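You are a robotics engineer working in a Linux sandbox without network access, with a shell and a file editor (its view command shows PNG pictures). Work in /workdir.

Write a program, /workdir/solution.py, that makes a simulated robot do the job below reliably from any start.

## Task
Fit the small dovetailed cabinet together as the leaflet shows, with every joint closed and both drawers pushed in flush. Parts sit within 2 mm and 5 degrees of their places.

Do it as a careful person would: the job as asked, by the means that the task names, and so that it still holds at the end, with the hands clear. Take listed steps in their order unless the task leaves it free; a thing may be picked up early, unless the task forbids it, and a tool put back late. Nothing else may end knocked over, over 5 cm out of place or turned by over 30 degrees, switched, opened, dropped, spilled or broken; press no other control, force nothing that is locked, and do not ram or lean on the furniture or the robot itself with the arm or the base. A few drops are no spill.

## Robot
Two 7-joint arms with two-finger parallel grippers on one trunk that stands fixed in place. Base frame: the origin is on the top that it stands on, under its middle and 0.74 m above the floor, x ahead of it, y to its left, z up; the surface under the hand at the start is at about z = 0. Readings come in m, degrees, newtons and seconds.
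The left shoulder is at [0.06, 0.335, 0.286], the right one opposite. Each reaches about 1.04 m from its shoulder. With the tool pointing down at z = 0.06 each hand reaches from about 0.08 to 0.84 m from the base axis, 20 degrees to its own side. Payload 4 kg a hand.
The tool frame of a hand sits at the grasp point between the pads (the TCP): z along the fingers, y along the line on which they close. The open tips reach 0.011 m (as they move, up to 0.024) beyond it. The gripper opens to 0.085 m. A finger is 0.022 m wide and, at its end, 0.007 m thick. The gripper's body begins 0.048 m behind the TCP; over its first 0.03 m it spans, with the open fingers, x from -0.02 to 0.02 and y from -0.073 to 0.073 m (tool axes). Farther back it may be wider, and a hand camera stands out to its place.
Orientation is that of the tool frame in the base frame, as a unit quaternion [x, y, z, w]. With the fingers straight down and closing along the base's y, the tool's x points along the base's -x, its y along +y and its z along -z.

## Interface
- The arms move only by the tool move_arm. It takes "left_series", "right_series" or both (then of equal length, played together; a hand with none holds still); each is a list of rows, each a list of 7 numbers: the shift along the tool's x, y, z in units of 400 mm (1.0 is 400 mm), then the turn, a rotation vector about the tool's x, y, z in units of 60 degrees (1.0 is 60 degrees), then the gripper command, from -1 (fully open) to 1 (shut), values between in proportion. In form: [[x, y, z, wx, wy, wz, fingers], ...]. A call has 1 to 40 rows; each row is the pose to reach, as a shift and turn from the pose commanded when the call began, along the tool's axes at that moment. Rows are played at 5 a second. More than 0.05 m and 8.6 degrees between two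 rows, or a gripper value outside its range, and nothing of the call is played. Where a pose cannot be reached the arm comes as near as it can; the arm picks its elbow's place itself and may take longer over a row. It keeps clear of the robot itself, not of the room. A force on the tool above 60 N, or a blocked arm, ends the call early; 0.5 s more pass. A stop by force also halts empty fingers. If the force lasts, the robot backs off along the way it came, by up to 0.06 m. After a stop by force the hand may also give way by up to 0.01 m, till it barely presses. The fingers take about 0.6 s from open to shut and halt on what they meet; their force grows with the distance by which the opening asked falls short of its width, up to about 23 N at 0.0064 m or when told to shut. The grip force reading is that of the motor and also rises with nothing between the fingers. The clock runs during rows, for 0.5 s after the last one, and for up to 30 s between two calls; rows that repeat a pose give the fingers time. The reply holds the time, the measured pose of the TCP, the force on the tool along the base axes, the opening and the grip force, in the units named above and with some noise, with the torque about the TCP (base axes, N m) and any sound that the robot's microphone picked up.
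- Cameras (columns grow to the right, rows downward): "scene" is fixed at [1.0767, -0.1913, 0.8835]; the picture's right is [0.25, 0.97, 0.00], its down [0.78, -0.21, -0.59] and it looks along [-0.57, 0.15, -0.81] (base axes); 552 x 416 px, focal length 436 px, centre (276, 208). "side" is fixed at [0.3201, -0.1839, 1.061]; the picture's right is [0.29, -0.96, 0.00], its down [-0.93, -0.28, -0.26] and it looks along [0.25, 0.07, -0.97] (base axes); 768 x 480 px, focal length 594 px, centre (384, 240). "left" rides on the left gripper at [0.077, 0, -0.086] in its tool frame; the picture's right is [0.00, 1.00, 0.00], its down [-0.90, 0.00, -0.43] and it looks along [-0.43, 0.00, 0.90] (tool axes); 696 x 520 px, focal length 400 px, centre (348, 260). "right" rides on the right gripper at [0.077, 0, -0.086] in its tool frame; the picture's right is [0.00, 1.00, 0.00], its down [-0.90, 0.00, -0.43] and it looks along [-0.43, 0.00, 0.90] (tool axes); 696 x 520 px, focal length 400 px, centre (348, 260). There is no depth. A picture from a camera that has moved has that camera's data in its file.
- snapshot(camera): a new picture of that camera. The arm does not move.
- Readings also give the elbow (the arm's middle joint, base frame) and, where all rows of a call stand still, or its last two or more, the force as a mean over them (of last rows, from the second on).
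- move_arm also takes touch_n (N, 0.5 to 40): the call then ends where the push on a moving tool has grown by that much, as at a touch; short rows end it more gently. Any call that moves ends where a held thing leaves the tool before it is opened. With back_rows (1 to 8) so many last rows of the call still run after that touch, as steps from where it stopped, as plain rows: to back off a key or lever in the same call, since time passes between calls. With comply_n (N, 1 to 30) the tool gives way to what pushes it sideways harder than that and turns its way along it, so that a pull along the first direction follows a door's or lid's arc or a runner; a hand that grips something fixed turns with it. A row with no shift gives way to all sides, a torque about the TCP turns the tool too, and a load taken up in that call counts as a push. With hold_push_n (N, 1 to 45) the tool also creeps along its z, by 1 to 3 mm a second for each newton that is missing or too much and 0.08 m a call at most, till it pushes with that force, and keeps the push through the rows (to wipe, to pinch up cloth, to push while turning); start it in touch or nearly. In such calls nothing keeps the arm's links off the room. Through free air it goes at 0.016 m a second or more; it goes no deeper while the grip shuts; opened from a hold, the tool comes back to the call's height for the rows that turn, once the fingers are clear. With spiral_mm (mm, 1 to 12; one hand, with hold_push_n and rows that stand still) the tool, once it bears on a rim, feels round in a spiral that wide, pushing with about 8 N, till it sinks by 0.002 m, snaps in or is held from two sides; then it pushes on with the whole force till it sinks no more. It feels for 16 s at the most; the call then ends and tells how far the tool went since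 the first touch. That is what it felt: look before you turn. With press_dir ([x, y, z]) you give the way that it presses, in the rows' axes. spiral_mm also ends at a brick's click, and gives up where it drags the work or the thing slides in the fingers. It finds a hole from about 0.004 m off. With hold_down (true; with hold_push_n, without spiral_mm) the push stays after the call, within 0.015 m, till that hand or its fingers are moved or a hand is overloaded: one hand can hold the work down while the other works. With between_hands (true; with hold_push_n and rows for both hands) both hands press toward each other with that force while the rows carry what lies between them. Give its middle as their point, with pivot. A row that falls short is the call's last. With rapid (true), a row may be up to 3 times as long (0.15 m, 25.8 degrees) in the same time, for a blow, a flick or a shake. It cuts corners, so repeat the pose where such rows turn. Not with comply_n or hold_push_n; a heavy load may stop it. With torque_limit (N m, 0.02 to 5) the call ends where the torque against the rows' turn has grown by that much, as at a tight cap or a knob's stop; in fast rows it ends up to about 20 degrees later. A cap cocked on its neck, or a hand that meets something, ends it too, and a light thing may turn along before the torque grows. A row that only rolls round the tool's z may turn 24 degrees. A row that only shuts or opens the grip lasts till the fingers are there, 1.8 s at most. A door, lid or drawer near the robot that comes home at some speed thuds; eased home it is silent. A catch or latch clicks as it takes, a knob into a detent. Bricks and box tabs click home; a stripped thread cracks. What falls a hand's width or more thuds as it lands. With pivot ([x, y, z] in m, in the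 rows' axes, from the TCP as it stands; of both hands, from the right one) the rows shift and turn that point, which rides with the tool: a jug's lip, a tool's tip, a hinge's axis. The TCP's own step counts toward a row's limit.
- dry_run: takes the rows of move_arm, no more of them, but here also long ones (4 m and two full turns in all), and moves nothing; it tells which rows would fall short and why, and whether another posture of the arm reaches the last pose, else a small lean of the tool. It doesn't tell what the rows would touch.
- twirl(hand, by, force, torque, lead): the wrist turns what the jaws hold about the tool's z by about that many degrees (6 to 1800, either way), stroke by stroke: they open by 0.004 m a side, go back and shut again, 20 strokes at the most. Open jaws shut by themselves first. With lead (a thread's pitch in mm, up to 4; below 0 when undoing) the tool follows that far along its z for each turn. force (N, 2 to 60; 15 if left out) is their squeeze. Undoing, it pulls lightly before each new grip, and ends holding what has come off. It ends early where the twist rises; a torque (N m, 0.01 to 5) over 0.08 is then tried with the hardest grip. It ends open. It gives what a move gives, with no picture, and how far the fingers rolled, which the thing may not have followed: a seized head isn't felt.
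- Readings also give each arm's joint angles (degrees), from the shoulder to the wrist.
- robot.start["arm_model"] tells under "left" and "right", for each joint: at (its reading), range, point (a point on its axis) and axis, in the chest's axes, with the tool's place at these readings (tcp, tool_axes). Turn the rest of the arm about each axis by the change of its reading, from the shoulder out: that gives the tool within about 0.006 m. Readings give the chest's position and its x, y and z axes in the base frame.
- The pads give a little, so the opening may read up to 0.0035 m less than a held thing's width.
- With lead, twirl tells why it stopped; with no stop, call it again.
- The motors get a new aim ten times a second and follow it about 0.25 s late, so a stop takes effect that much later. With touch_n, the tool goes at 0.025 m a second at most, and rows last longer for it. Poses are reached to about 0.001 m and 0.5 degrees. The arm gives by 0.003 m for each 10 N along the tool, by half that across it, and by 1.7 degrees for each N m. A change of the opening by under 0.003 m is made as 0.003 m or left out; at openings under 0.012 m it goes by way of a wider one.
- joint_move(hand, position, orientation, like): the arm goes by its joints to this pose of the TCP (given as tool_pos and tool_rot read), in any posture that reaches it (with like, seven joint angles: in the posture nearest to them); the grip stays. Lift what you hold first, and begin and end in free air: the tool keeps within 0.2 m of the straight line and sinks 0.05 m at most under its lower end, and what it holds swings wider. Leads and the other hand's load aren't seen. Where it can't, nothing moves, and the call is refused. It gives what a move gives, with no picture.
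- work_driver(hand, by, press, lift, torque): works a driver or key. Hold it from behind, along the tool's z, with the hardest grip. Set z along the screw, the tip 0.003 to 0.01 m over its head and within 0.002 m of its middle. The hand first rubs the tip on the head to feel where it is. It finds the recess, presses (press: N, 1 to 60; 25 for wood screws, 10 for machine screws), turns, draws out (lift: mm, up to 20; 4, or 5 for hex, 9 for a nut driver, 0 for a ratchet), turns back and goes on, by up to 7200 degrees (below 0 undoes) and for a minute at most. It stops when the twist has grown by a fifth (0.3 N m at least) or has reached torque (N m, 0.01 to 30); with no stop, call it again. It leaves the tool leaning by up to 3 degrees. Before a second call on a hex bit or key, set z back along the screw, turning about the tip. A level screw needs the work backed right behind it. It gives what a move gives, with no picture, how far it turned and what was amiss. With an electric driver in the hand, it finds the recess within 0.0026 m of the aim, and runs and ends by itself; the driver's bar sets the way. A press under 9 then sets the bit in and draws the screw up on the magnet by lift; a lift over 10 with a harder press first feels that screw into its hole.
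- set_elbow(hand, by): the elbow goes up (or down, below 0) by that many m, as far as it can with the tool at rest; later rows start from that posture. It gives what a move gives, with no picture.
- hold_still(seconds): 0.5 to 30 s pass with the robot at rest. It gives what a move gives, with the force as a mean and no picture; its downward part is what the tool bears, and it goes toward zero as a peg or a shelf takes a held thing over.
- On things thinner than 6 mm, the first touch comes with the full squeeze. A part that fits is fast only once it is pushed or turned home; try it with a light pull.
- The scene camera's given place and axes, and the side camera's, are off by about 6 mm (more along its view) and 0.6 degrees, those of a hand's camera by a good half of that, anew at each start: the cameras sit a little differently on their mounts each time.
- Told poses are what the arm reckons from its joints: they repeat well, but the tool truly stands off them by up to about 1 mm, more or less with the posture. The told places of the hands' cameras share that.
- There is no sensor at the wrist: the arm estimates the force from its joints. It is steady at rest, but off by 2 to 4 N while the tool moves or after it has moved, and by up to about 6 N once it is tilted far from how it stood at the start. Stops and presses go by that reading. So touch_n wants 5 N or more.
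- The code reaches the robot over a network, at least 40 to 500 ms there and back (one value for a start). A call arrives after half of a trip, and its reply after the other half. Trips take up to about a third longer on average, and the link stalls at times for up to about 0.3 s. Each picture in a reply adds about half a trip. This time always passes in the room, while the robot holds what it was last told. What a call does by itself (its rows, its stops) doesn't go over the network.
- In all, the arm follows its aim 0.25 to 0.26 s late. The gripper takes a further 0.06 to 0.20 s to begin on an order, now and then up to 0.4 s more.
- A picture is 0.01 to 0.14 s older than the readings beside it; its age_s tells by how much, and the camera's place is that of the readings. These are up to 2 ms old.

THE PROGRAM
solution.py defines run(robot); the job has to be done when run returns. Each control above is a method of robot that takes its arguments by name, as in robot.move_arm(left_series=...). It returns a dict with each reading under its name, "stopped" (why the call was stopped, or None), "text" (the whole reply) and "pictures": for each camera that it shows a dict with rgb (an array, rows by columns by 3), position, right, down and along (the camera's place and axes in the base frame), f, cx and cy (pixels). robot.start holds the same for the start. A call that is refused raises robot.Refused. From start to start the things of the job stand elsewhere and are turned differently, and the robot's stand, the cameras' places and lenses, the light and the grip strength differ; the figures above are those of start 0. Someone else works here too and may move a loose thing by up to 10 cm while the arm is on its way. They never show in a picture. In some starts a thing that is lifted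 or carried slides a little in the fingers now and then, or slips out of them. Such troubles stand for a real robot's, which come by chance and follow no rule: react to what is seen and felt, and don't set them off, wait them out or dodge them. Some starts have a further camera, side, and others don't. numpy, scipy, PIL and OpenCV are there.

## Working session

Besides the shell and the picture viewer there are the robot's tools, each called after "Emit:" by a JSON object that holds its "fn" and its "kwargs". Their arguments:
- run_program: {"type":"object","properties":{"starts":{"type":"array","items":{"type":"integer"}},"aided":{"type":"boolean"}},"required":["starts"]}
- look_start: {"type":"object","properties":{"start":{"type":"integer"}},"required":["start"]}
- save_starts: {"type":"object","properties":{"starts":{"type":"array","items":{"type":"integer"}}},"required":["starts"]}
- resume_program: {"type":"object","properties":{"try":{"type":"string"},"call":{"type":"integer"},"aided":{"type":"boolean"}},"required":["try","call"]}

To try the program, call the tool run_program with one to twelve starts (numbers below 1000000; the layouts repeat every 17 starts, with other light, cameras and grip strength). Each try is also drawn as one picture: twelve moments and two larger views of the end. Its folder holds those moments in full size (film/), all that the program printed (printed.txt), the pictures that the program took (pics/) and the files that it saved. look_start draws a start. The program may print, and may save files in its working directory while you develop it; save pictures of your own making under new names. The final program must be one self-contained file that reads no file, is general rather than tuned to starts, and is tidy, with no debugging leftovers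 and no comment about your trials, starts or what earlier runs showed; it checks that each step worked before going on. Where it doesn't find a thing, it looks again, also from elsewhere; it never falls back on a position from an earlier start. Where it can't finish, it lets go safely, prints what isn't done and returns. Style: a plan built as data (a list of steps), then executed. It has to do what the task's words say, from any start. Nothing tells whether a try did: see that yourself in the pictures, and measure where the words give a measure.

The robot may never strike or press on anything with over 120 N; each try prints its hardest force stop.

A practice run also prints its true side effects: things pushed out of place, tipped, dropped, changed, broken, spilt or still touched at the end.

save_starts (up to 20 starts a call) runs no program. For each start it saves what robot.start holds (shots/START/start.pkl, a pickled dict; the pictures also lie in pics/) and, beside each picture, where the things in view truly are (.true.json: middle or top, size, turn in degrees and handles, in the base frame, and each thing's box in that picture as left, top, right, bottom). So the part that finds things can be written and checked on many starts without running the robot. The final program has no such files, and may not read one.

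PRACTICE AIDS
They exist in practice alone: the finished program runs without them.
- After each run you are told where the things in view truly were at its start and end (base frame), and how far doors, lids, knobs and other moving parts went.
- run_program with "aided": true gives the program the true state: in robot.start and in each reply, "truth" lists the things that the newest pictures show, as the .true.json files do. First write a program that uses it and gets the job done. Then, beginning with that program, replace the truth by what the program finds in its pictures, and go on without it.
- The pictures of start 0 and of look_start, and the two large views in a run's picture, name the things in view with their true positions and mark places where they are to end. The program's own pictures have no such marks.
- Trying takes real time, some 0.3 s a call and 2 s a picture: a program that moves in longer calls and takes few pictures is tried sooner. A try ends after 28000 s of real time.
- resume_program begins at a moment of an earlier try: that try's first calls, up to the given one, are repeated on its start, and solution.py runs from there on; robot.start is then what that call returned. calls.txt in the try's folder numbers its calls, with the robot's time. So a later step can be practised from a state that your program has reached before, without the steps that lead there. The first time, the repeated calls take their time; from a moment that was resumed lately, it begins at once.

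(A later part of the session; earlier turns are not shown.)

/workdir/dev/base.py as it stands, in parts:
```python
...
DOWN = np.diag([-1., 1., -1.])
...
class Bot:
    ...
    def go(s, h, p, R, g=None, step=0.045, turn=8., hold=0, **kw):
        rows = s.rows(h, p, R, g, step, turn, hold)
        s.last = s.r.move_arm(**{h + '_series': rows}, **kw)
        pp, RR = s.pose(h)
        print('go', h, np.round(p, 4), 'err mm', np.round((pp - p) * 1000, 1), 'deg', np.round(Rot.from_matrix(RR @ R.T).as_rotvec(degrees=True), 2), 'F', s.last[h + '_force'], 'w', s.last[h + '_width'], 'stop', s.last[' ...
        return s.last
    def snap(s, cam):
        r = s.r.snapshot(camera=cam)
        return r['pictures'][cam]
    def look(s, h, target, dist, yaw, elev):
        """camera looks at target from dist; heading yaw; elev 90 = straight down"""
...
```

```bash
cd /workdir; ls runs/003_start3/pics; python3 -c "
from PIL import Image
W=Image.new('RGB',(696*3,520*2))
for i,n in enumerate([5,7,9,15,13,11]):
    W.paste(Image.open(f'runs/003_start3/pics/{n:03d}_left.png'),((i%3)*696,(i//3)*520))
W.save('/tmp/m1.png')
Image.open('runs/003_start3/pics/003_left.png').resize((1392,1040),Image.LANCZOS).save('/tmp/m2.png')
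"
```

```text
000_left.json
000_left.png
000_right.json
000_right.png
000_scene.json
000_scene.png
000_side.json
000_side.png
003_left.json
003_left.png
006_left.json
006_left.png
008_left.json
008_left.png
010_left.json
010_left.png
013_left.json
013_left.png
015_left.json
015_left.png
017_left.json
017_left.pngTraceback (most recent call last):
  File "<string>", line 5, in <module>
    W.paste(Image.open(f'runs/003_start3/pics/{n:03d}_left.png'),((i%3)*696,(i//3)*520))
            ~~~~~~~~~~^^^^^^^^^^^^^^^^^^^^^^^^^^^^^^^^^^^^^^^^^^
    fp = builtins.open(filename, "rb")
FileNotFoundError: [Errno 2] No such file or directory: 'runs/003_start3/pics/005_left.png'
```

View /tmp/m1.png

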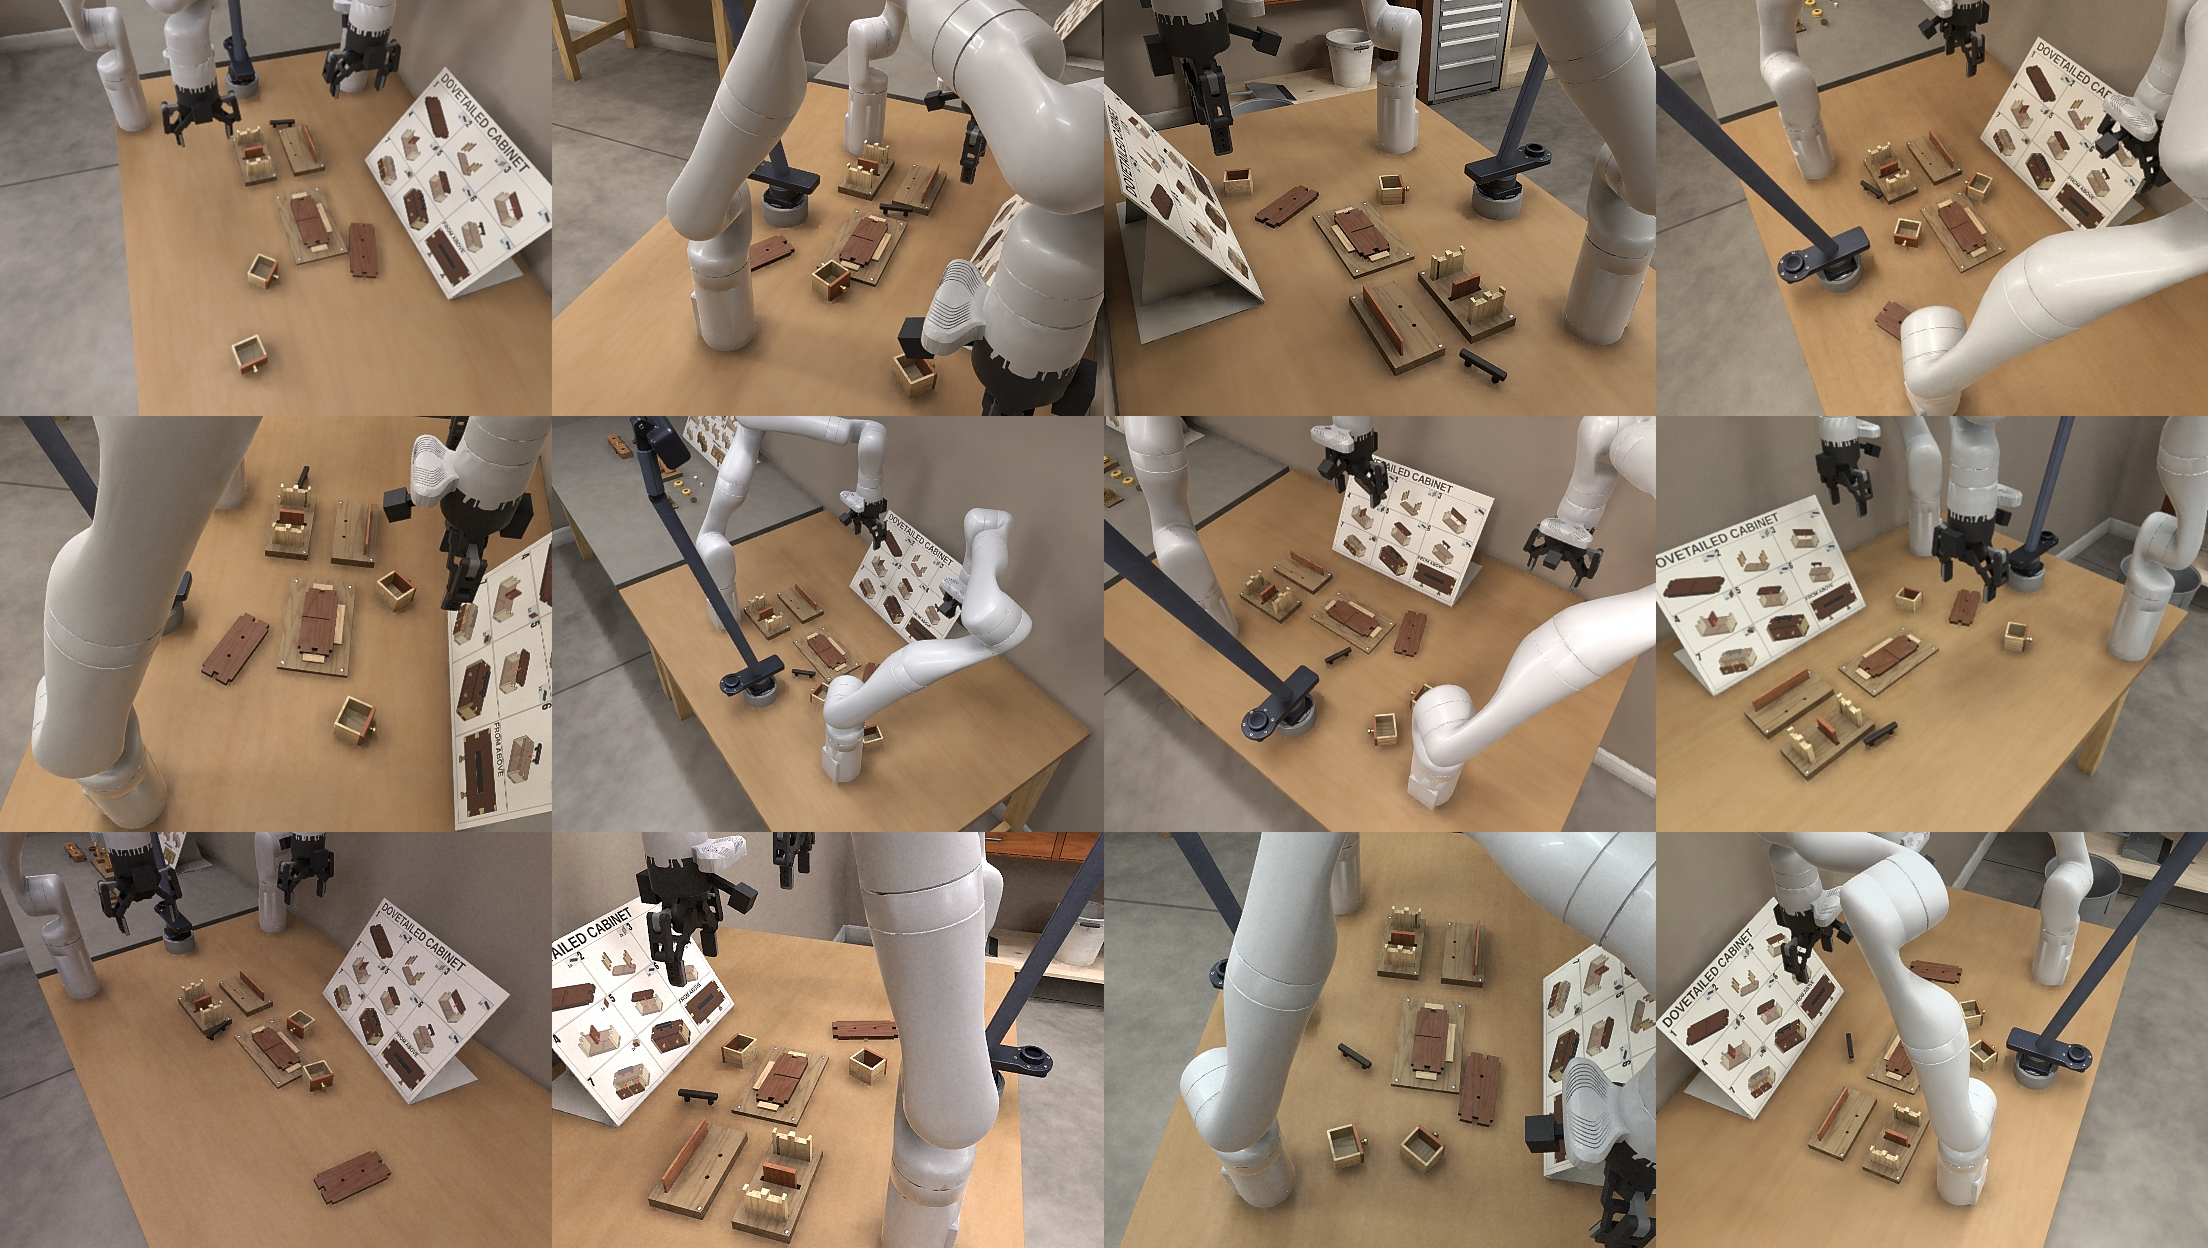

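```bash
cd /workdir; cat > mont.py <<'E'
import sys,glob
from PIL import Image, ImageDraw
def mont(files,out,cols=3,scale=1.0,crop=None):
    ims=[Image.open(f).convert('RGB') for f in files]
    if crop: ims=[i.crop(crop) for i in ims]
    ims=[i.resize((int(i.width*scale),int(i.height*scale)),Image.LANCZOS) for i in ims]
    w=max(i.width for i in ims);h=max(i.height for i in ims)
    rows=(len(ims)+cols-1)//cols
    W=Image.new('RGB',(w*min(cols,len(ims)),h*rows))
    for k,(i,f) in enumerate(zip(ims,files)):
        ImageDraw.Draw(i).text((3,3),f.split('/')[-1],fill=(255,255,0))
        W.paste(i,((k%cols)*w,(k//cols)*h))
    W.save(out)
if __name__=='__main__':
    out,cols,scale=sys.argv[1],int(sys.argv[2]),float(sys.argv[3])
    mont(sys.argv[4:],out,cols,scale)
E
python3 mont.py /tmp/a.png 3 1 runs/003_start3/pics/{006,008,010,017,015,013}_left.png; python3 mont.py /tmp/b.png 1 2 runs/003_start3/pics/003_left.png
```

```text
(no output)
```

View /tmp/a.png

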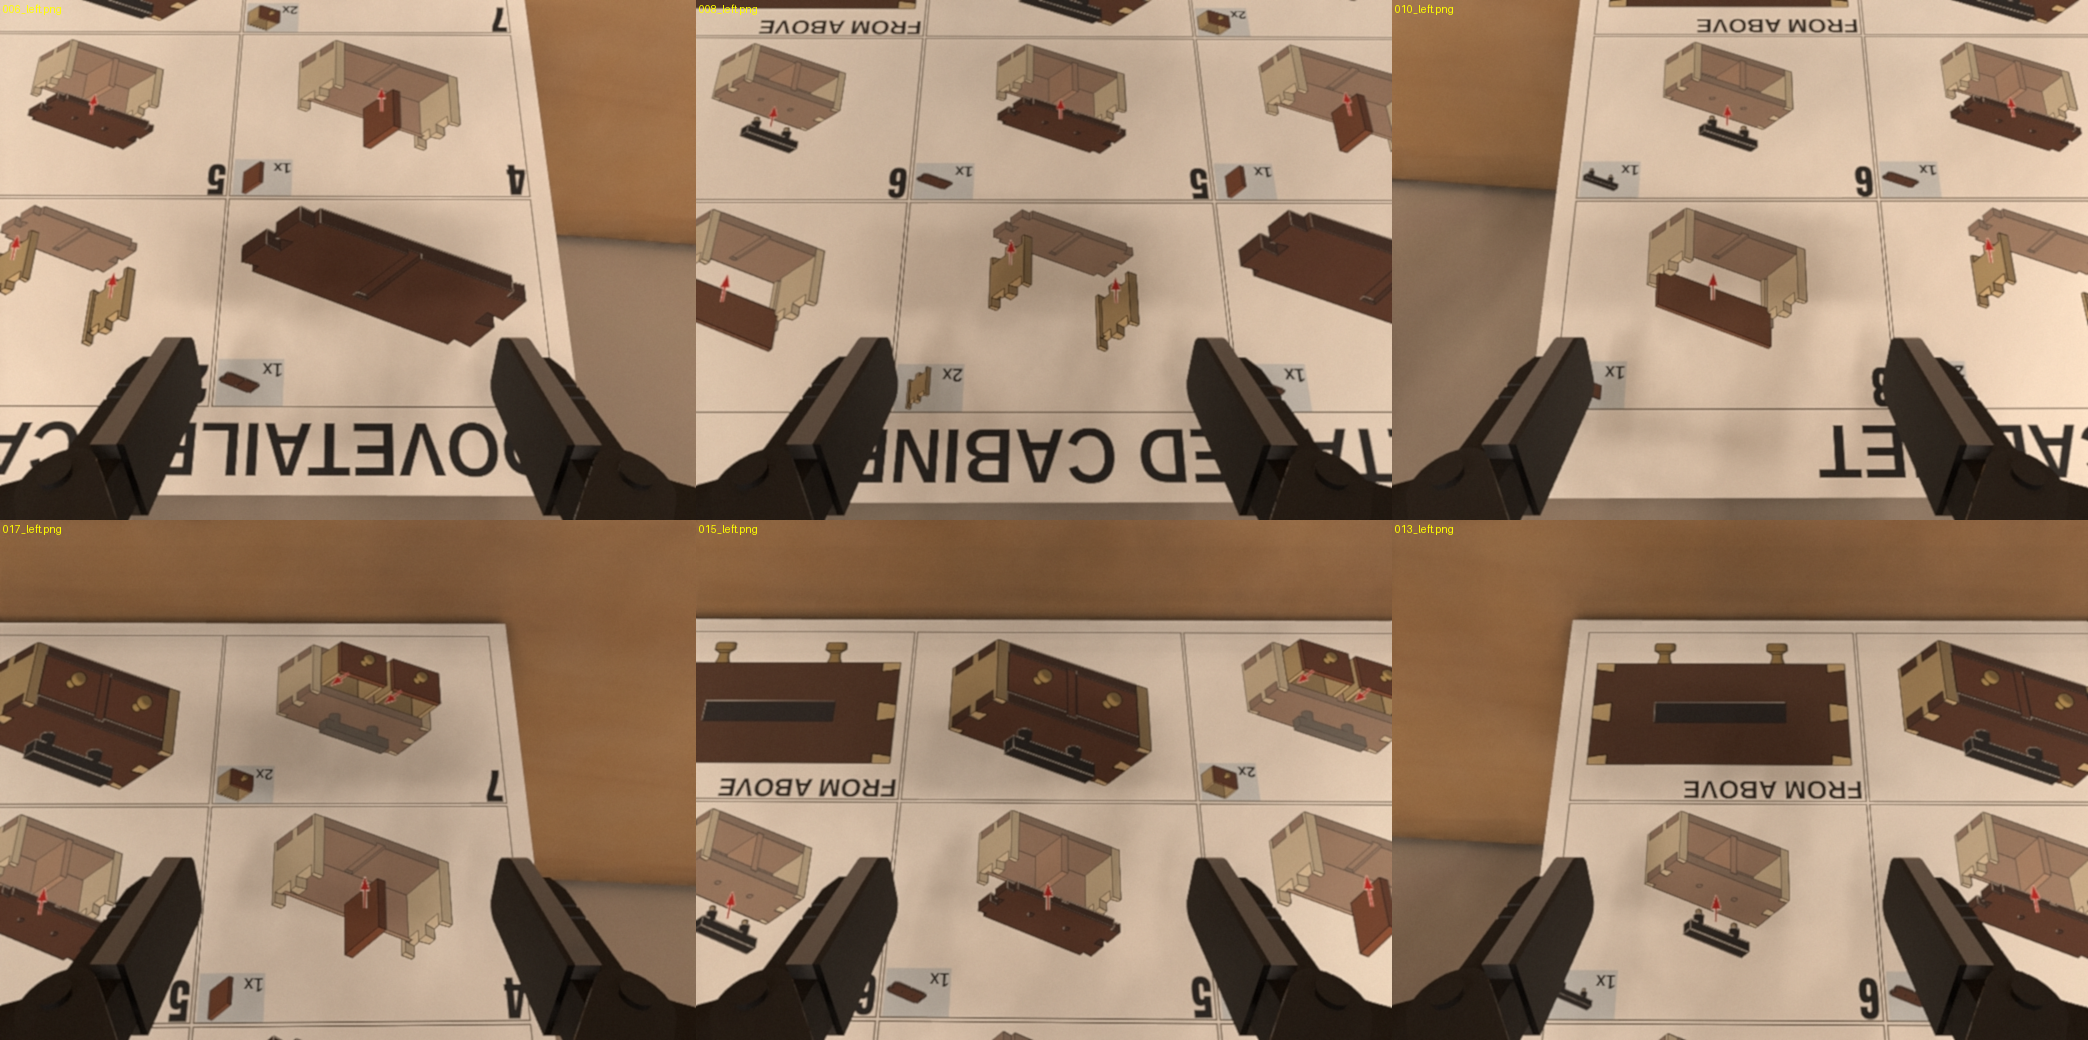

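```bash
cd /workdir; python3 -c "
from PIL import Image
P='runs/003_start3/pics/'
cr=[('006',(230,195,540,360)),('008',(270,195,470,360)),('010',(230,195,440,360)),('017',(255,280,470,450)),('015',(260,280,450,450)),('013',(235,280,420,450)),('017',(255,110,460,260)),('015',(240,110,470,280)),('013',(180,110,480,270))]
W=Image.new('RGB',(2100,1650),'white')
for k,(n,c) in enumerate(cr):
    i=Image.open(P+n+'_left.png').crop(c).rotate(180)
    s=min(700/i.width,550/i.height)
    W.paste(i.resize((int(i.width*s),int(i.height*s)),Image.LANCZOS),((k%3)*700,(k//3)*550))
W.save('/tmp/a.png')"
```

```text
(no output)
```

View /tmp/a.png

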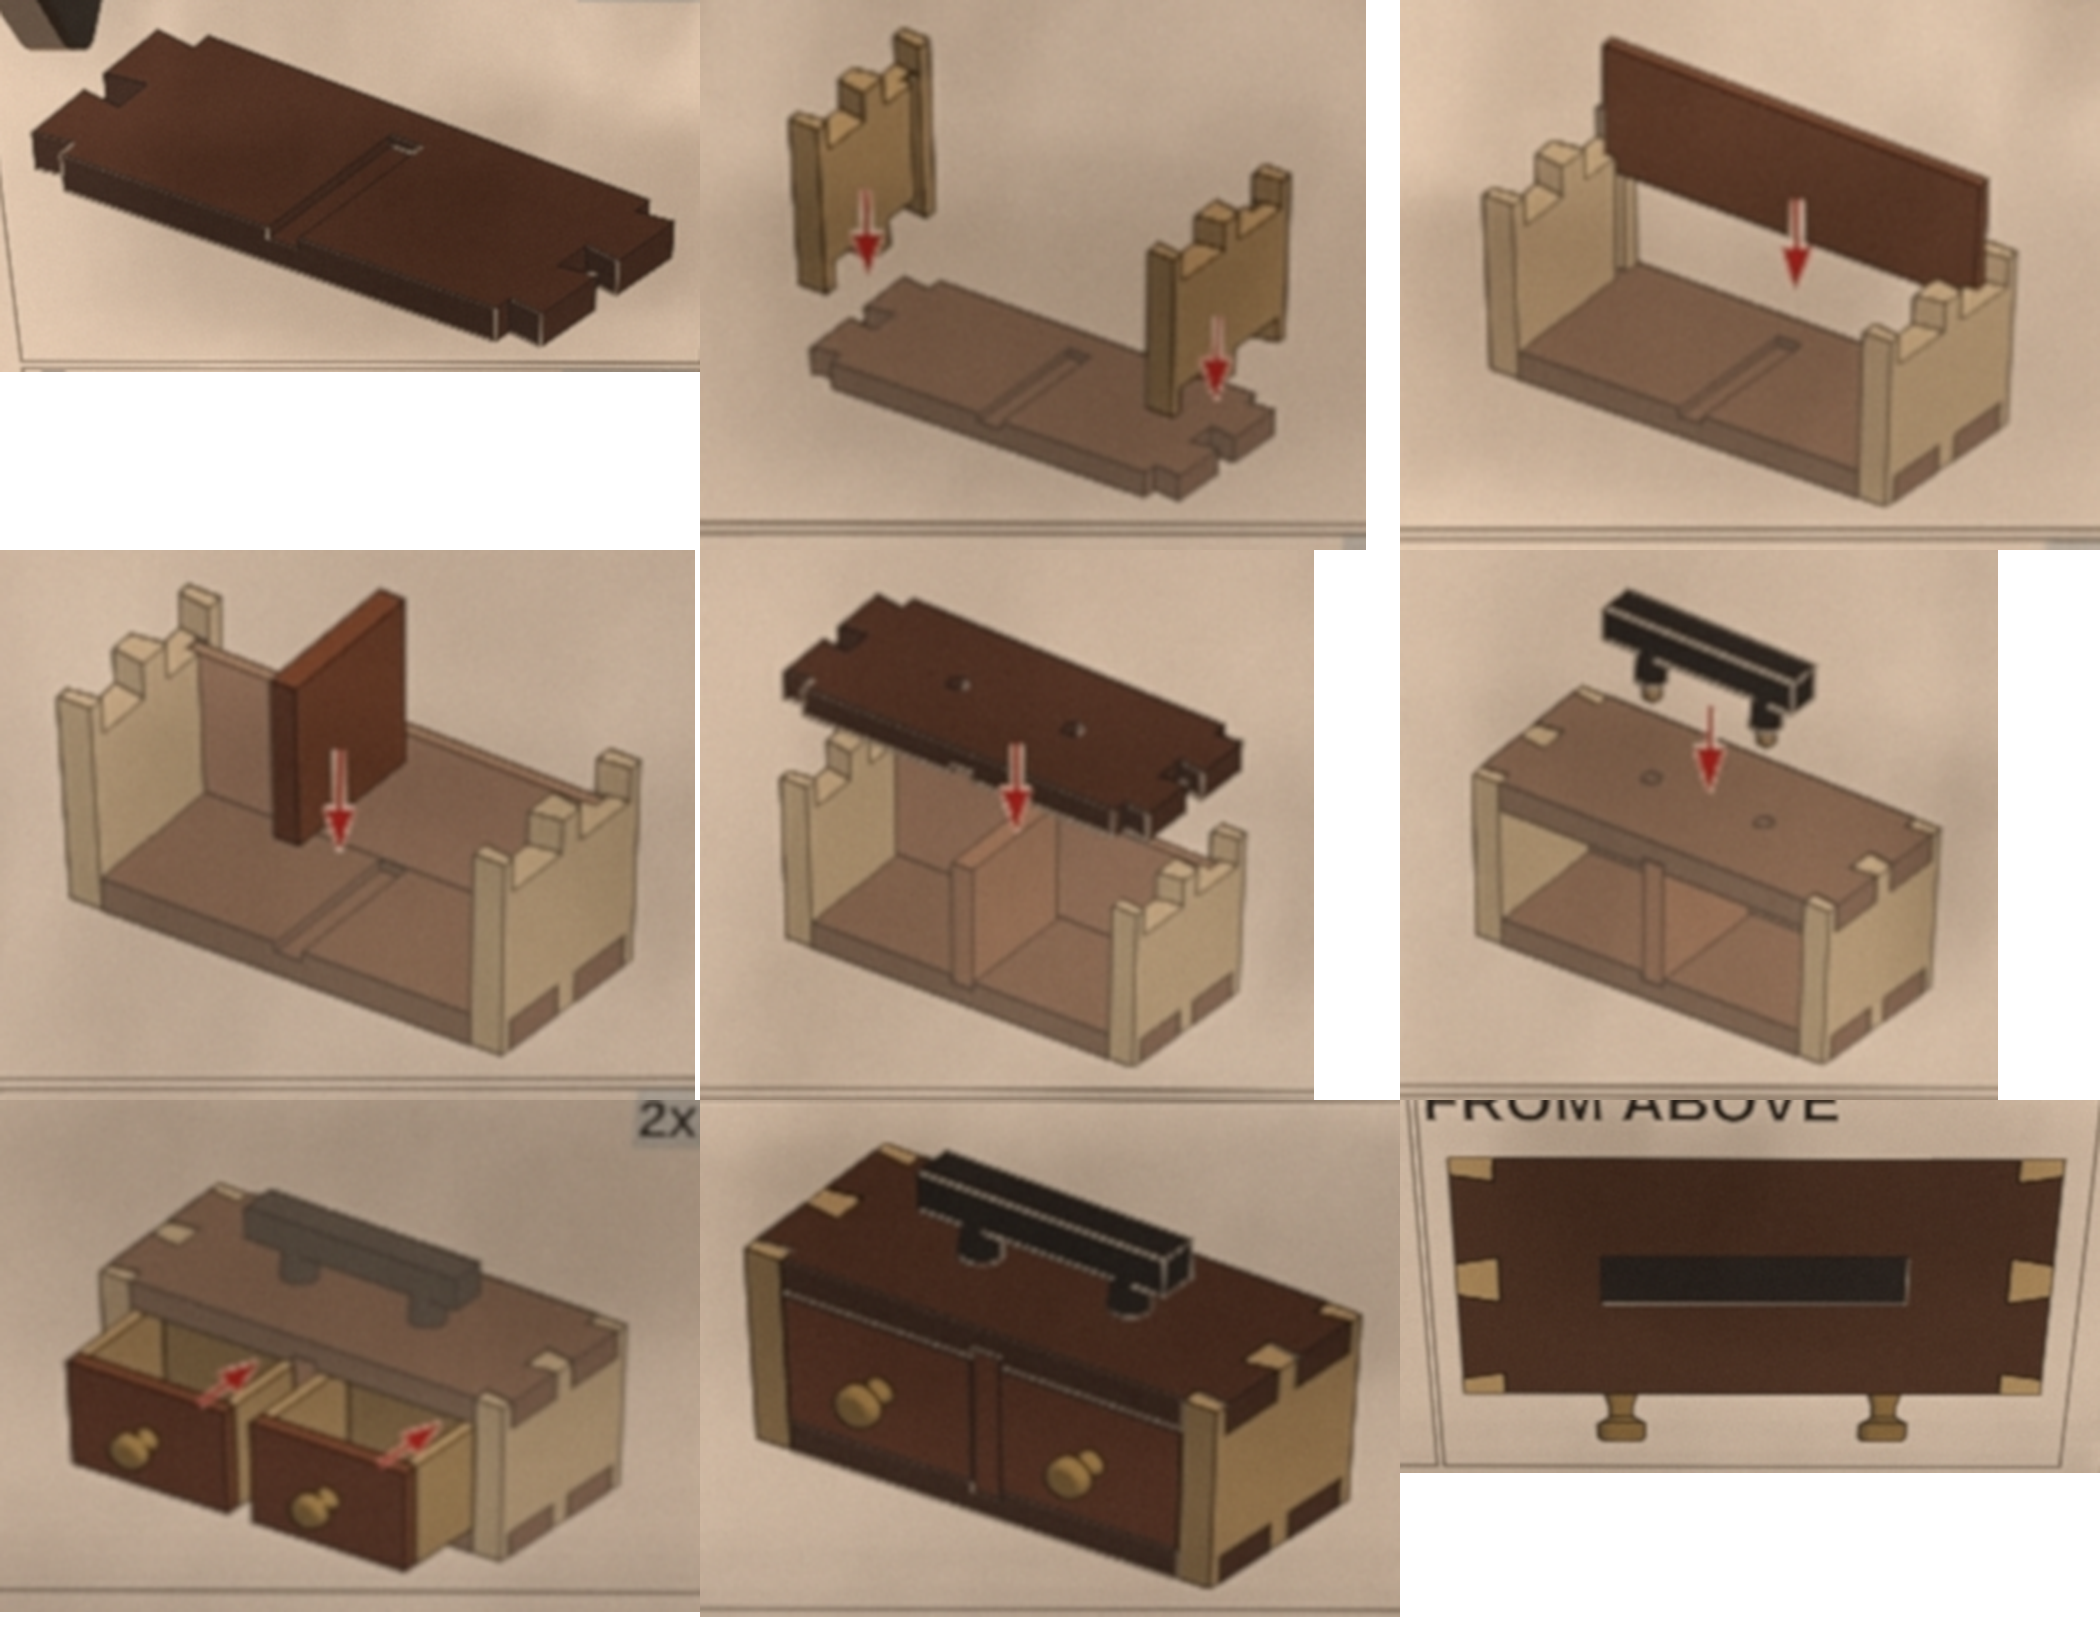

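```bash
cd /workdir; cat > dev/e1.py <<'E'
def run(robot):
    b = Bot(robot)
    b.go('left', [0.3,0.45,0.35], DOWN)
    h='right'
    def v(t,d,yaw,el):
        p,R = b.look(h,t,d,yaw,el)
        b.go(h,p,R,hold=2); b.snap(h)
    T=[0.53,0.045,0.019]
    v(T,0.17,0,85); v(T,0.17,45,65); v(T,0.17,90,85); v(T,0.17,90,45)
    v([0.632,0.143,0.01],0.17,71,85); v([0.632,0.143,0.01],0.17,71,40)
    v([0.639,-0.089,0.03],0.17,51,85);v([0.639,-0.089,0.03],0.17,51,40);v([0.639,-0.089,0.03],0.17,-39,40); v([0.639,-0.089,0.03],0.17,0,65)
    v([0.355,-0.035,0.065],0.15,0,88); v([0.355,-0.035,0.05],0.17,0,50)
    v([0.3,-0.035,0.05],0.17,45,60); v([0.3,-0.035,0.05],0.17,90,88); v([0.3,-0.035,0.05],0.17,90,45)
    v([0.245,-0.035,0.065],0.15,90,88);
    v([0.3,0.1,0.03],0.18,90,85); v([0.3,0.1,0.03],0.18,90,50)
    v([0.198,0.071,0.02],0.17,90,85); v([0.198,0.071,0.02],0.17,130,60);v([0.198,0.071,0.02],0.17,170,60)
E
cat dev/base.py dev/e1.py > solution.py
```

```text
(no output)
```

Emit:
{"fn": "run_program", "kwargs": {"starts": [0]}}

```text
start 0: the program ran to its end; ended at 53 s after 43 calls; force stops 0; side effects: none; picture: runs/004_start0/film.png
truly, at the start (base frame, m): cabinet top middle [0.632, 0.143, 0.005], turned 161.0 degrees; cabinet side middle [0.245, -0.035, 0.036], turned 180.0 degrees; small drawer middle [0.639, -0.089, 0.02], turned 141.0 degrees; cabinet side middle [0.355, -0.035, 0.036], turned 0.0 degrees; small drawer middle [0.809, -0.163, 0.02], turned 99.0 degrees; divider middle [0.3, -0.035, 0.029], turned 0.0 degrees; back panel middle [0.3, 0.117, 0.028], turned 0.0 degrees; cabinet handle middle [0.198, 0.071, 0.015], turned -100.0 degrees; cabinet bottom middle [0.53, 0.045, 0.014], turned 0.0 degrees; leaflet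 middle [0.58, 0.358, 0.133], turned 3.0 degrees
truly, at the end (base frame, m): cabinet top middle [0.632, 0.143, 0.005], turned 161.0 degrees; cabinet side middle [0.245, -0.035, 0.036], turned 180.0 degrees; small drawer middle [0.639, -0.089, 0.02], turned 141.0 degrees; cabinet side middle [0.355, -0.035, 0.036], turned 0.0 degrees; small drawer middle [0.809, -0.163, 0.02], turned 99.0 degrees; divider middle [0.3, -0.035, 0.029], turned 0.0 degrees; back panel middle [0.3, 0.117, 0.028], turned 0.0 degrees; cabinet handle middle [0.198, 0.071, 0.015], turned -100.0 degrees; leaflet middle [0.58, 0.358, 0.133], turned 3.0 degrees; cabinet bottom middle [0.53, 0.045, 0.014], turned 0.0 degrees
.19  0.01  0.01] F [1.1, 1.8, -1.7] w 0.0852 stop None pics [] q [-20.7, 91.9, -106.8, 92.9, 99.8, 84.0, 160.2] t 18.6
go right [ 0.62   -0.0736  0.093 ] err mm [0.2 0.7 0.5] deg [ 0.04  0.02 -0.2 ] F [3.2, 2.3, -0.2] w 0.0852 stop None pics [] q [5.5, 77.9, -84.6, 75.5, 98.4, 99.9, 62.0] t 22.3
go right [ 0.6435 -0.089   0.0975] err mm [ 0.   0.  -0.7] deg [ 0.11  0.22 -0.12] F [-0.2, 1.1, -0.8] w 0.0852 stop None pics [] q [-0.7, 81.6, -94.6, 56.1, 84.9, 98.8, 123.7] t 24.9
go right [ 0.3862 -0.035   0.1054] err mm [-0.7 -1.4 -0.3] deg [-0.09 -0.03  0.14] F [1.8, -1.4, -0.7] w 0.0852 stop None pics [] q [-0.3, 83.1, -96.6, 83.5, 60.3, 99.3, 92.7] t 27.5
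go right [ 0.3418 -0.035   0.1163] err mm [ 0.8  0.7 -0.3] deg [ 0.03 -0.17 -0.23] F [2.1, 0.3, -1.1] w 0.0852 stop None pics [] q [7.7, 65.8, -91.2, 117.8, 79.9, 88.4, 54.8] t 29.8
go right [ 0.299  -0.036   0.1176] err mm [-0.1 -0.4  0.2] deg [0.17 0.13 0.23] F [2.1, 0.1, -0.8] w 0.0852 stop None pics [] q [4.2, 73.3, -100.8, 118.2, 74.7, 90.2, 101.0] t 32.4
go right [ 0.3    -0.0045  0.1103] err mm [ 0.3  0.1 -0.3] deg [-0.54 -0.05 -0.24] F [3.2, -1.0, 2.1] w 0.0852 stop None pics [] q [25.7, 72.5, -83.6, 89.0, 62.7, 106.2, 156.1] t 35.1
go right [ 0.3    -0.0539  0.1149] err mm [-0.7 -0.3 -0.1] deg [-0.08 -0.16  0.47] F [0.6, 0.5, -1.6] w 0.0852 stop None pics [] q [-12.0, 77.4, -104.9, 129.7, 80.7, 76.2, 149.7] t 37.7
go right [ 0.245  -0.0038  0.1054] err mm [0.6 0.  0. ] deg [ 0.38  0.05 -0.18] F [3.1, -0.2, 2.1] w 0.0852 stop None pics [] q [29.1, 70.8, -82.8, 94.9, 59.2, 101.2, 148.2] t 40.2
go right [0.3    0.1264 0.1018] err mm [-34.4 -82.4   2.6] deg [-1.71 -0.03 -0.16] F [2.4, -1.0, 1.0] w 0.0852 stop None pics [] q [32.9, 72.5, -81.8, 84.4, 62.1, 103.9, 154.0] t 41.6
go right [0.3    0.0804 0.104 ] err mm [-0.2 -0.2 -0.2] deg [-0.16  0.05  0.25] F [-0.8, 0.9, -2.6] w 0.0852 stop None pics [] q [15.4, 48.1, -62.3, 109.1, 56.0, 42.9, 165.5] t 45.4
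go right [0.198  0.0983 0.0819] err mm [0.5 1.1 0.7] deg [ 0.18  0.02 -0.33] F [3.5, 1.0, 1.3] w 0.0852 stop None pics [] q [49.6, 59.5, -52.6, 80.2, 42.5, 83.8, 161.9] t 47.8
go right [0.1989 0.0699 0.0876] err mm [-0.4 -0.8 -0.5] deg [ 0.14 -0.05  0.15] F [0.9, 1.0, -1.7] w 0.0852 stop None pics [] q [24.5, 77.2, -95.4, 109.6, 76.5, 86.2, 175.3] t 50.4
go right [0.1994 0.0708 0.0876] err mm [-0.8 -1.4 -0.6] deg [-2.000e-02  5.000e-02 -3.507e+01] F [1.5, -0.1, -0.7] w 0.0852 stop None pics [] q [32.8, 99.3, -120.8, 109.4, 89.4, 117.4, 175.2] t 52.1
```

```bash
cd /workdir; F=($(ls runs/004_start0/pics/*right.png | tail -n +2)); python3 mont.py /tmp/a.png 2 1.5 ${F[@]:0:6}; python3 mont.py /tmp/b.png 2 1.5 ${F[@]:6:4};  python3 mont.py /tmp/c.png 2 1.5 ${F[@]:10:6}; python3 mont.py /tmp/d.png 2 1.5 ${F[@]:16:5}; cat runs/004_start0/printed.txt | head -8
```

```text
go left [0.3  0.45 0.35] err mm [ 115.2 -273.7  -37.9] deg [-0.11 -0.34 -1.83] F [0.9, 0.3, -0.8] w 0.0852 stop stopped in row 3 (left hand): the arm was blocked (upper arm on something outside); the commanded pose is now the measured one pics [] q [-27.9, 30.2, -80.6, 91.7, 30.2, 83.5, 126.9] t 3.2
go right [0.5573 0.045  0.0809] err mm [0.3 0.4 0.5] deg [-0.02 -0.07 -0.11] F [1.5, -1.5, 0.3] w 0.0852 stop None pics [] q [26.0, 74.9, -33.5, 24.6, 19.4, 100.1, 140.0] t 5.9
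go right [0.5332 0.0482 0.0865] err mm [-0.5 -0.5 -0.4] deg [0.05 0.05 0.39] F [0.7, 0.7, -0.6] w 0.0852 stop None pics [] q [21.8, 57.9, -38.2, 65.4, 34.4, 67.9, 166.1] t 8.7
go right [0.53   0.0723 0.0809] err mm [  1.5 -12.3   2.8] deg [  9.5   -3.94 -22.27] F [2.6, -0.7, 1.2] w 0.0852 stop None pics [] q [23.0, 85.6, -100.0, 49.4, 94.2, 111.0, 175.1] t 11.3
go right [0.53   0.0261 0.0839] err mm [ 0.2 22.3 -0.8] deg [-20.95   2.5  -16.  ] F [1.5, 0.3, -1.3] w 0.0852 stop None pics [] q [14.5, 88.6, -106.6, 64.8, 96.3, 107.1, 175.4] t 12.6
go right [0.6409 0.1688 0.0719] err mm [-110.4 -119.3   11.1] deg [17.92 -5.9   2.91] F [1.7, -0.1, 0.6] w 0.0852 stop None pics [] q [14.0, 86.3, -101.9, 64.3, 92.1, 104.0, 175.4] t 13.9
go right [0.624  0.1199 0.073 ] err mm [-88.3 -67.7   9.2] deg [-23.74   7.24   2.3 ] F [1.7, 1.6, -1.3] w 0.0852 stop None pics [] q [13.2, 85.0, -99.2, 64.4, 89.9, 100.8, 175.4] t 15.0
go right [ 0.6562 -0.0678  0.0919] err mm [-116.8  114.6   -9.6] deg [17.35 -9.73 21.28] F [-0.4, 0.9, 0.0] w 0.0852 stop None pics [] q [12.9, 84.9, -99.0, 63.9, 89.7, 101.0, 175.2] t 16.2
```

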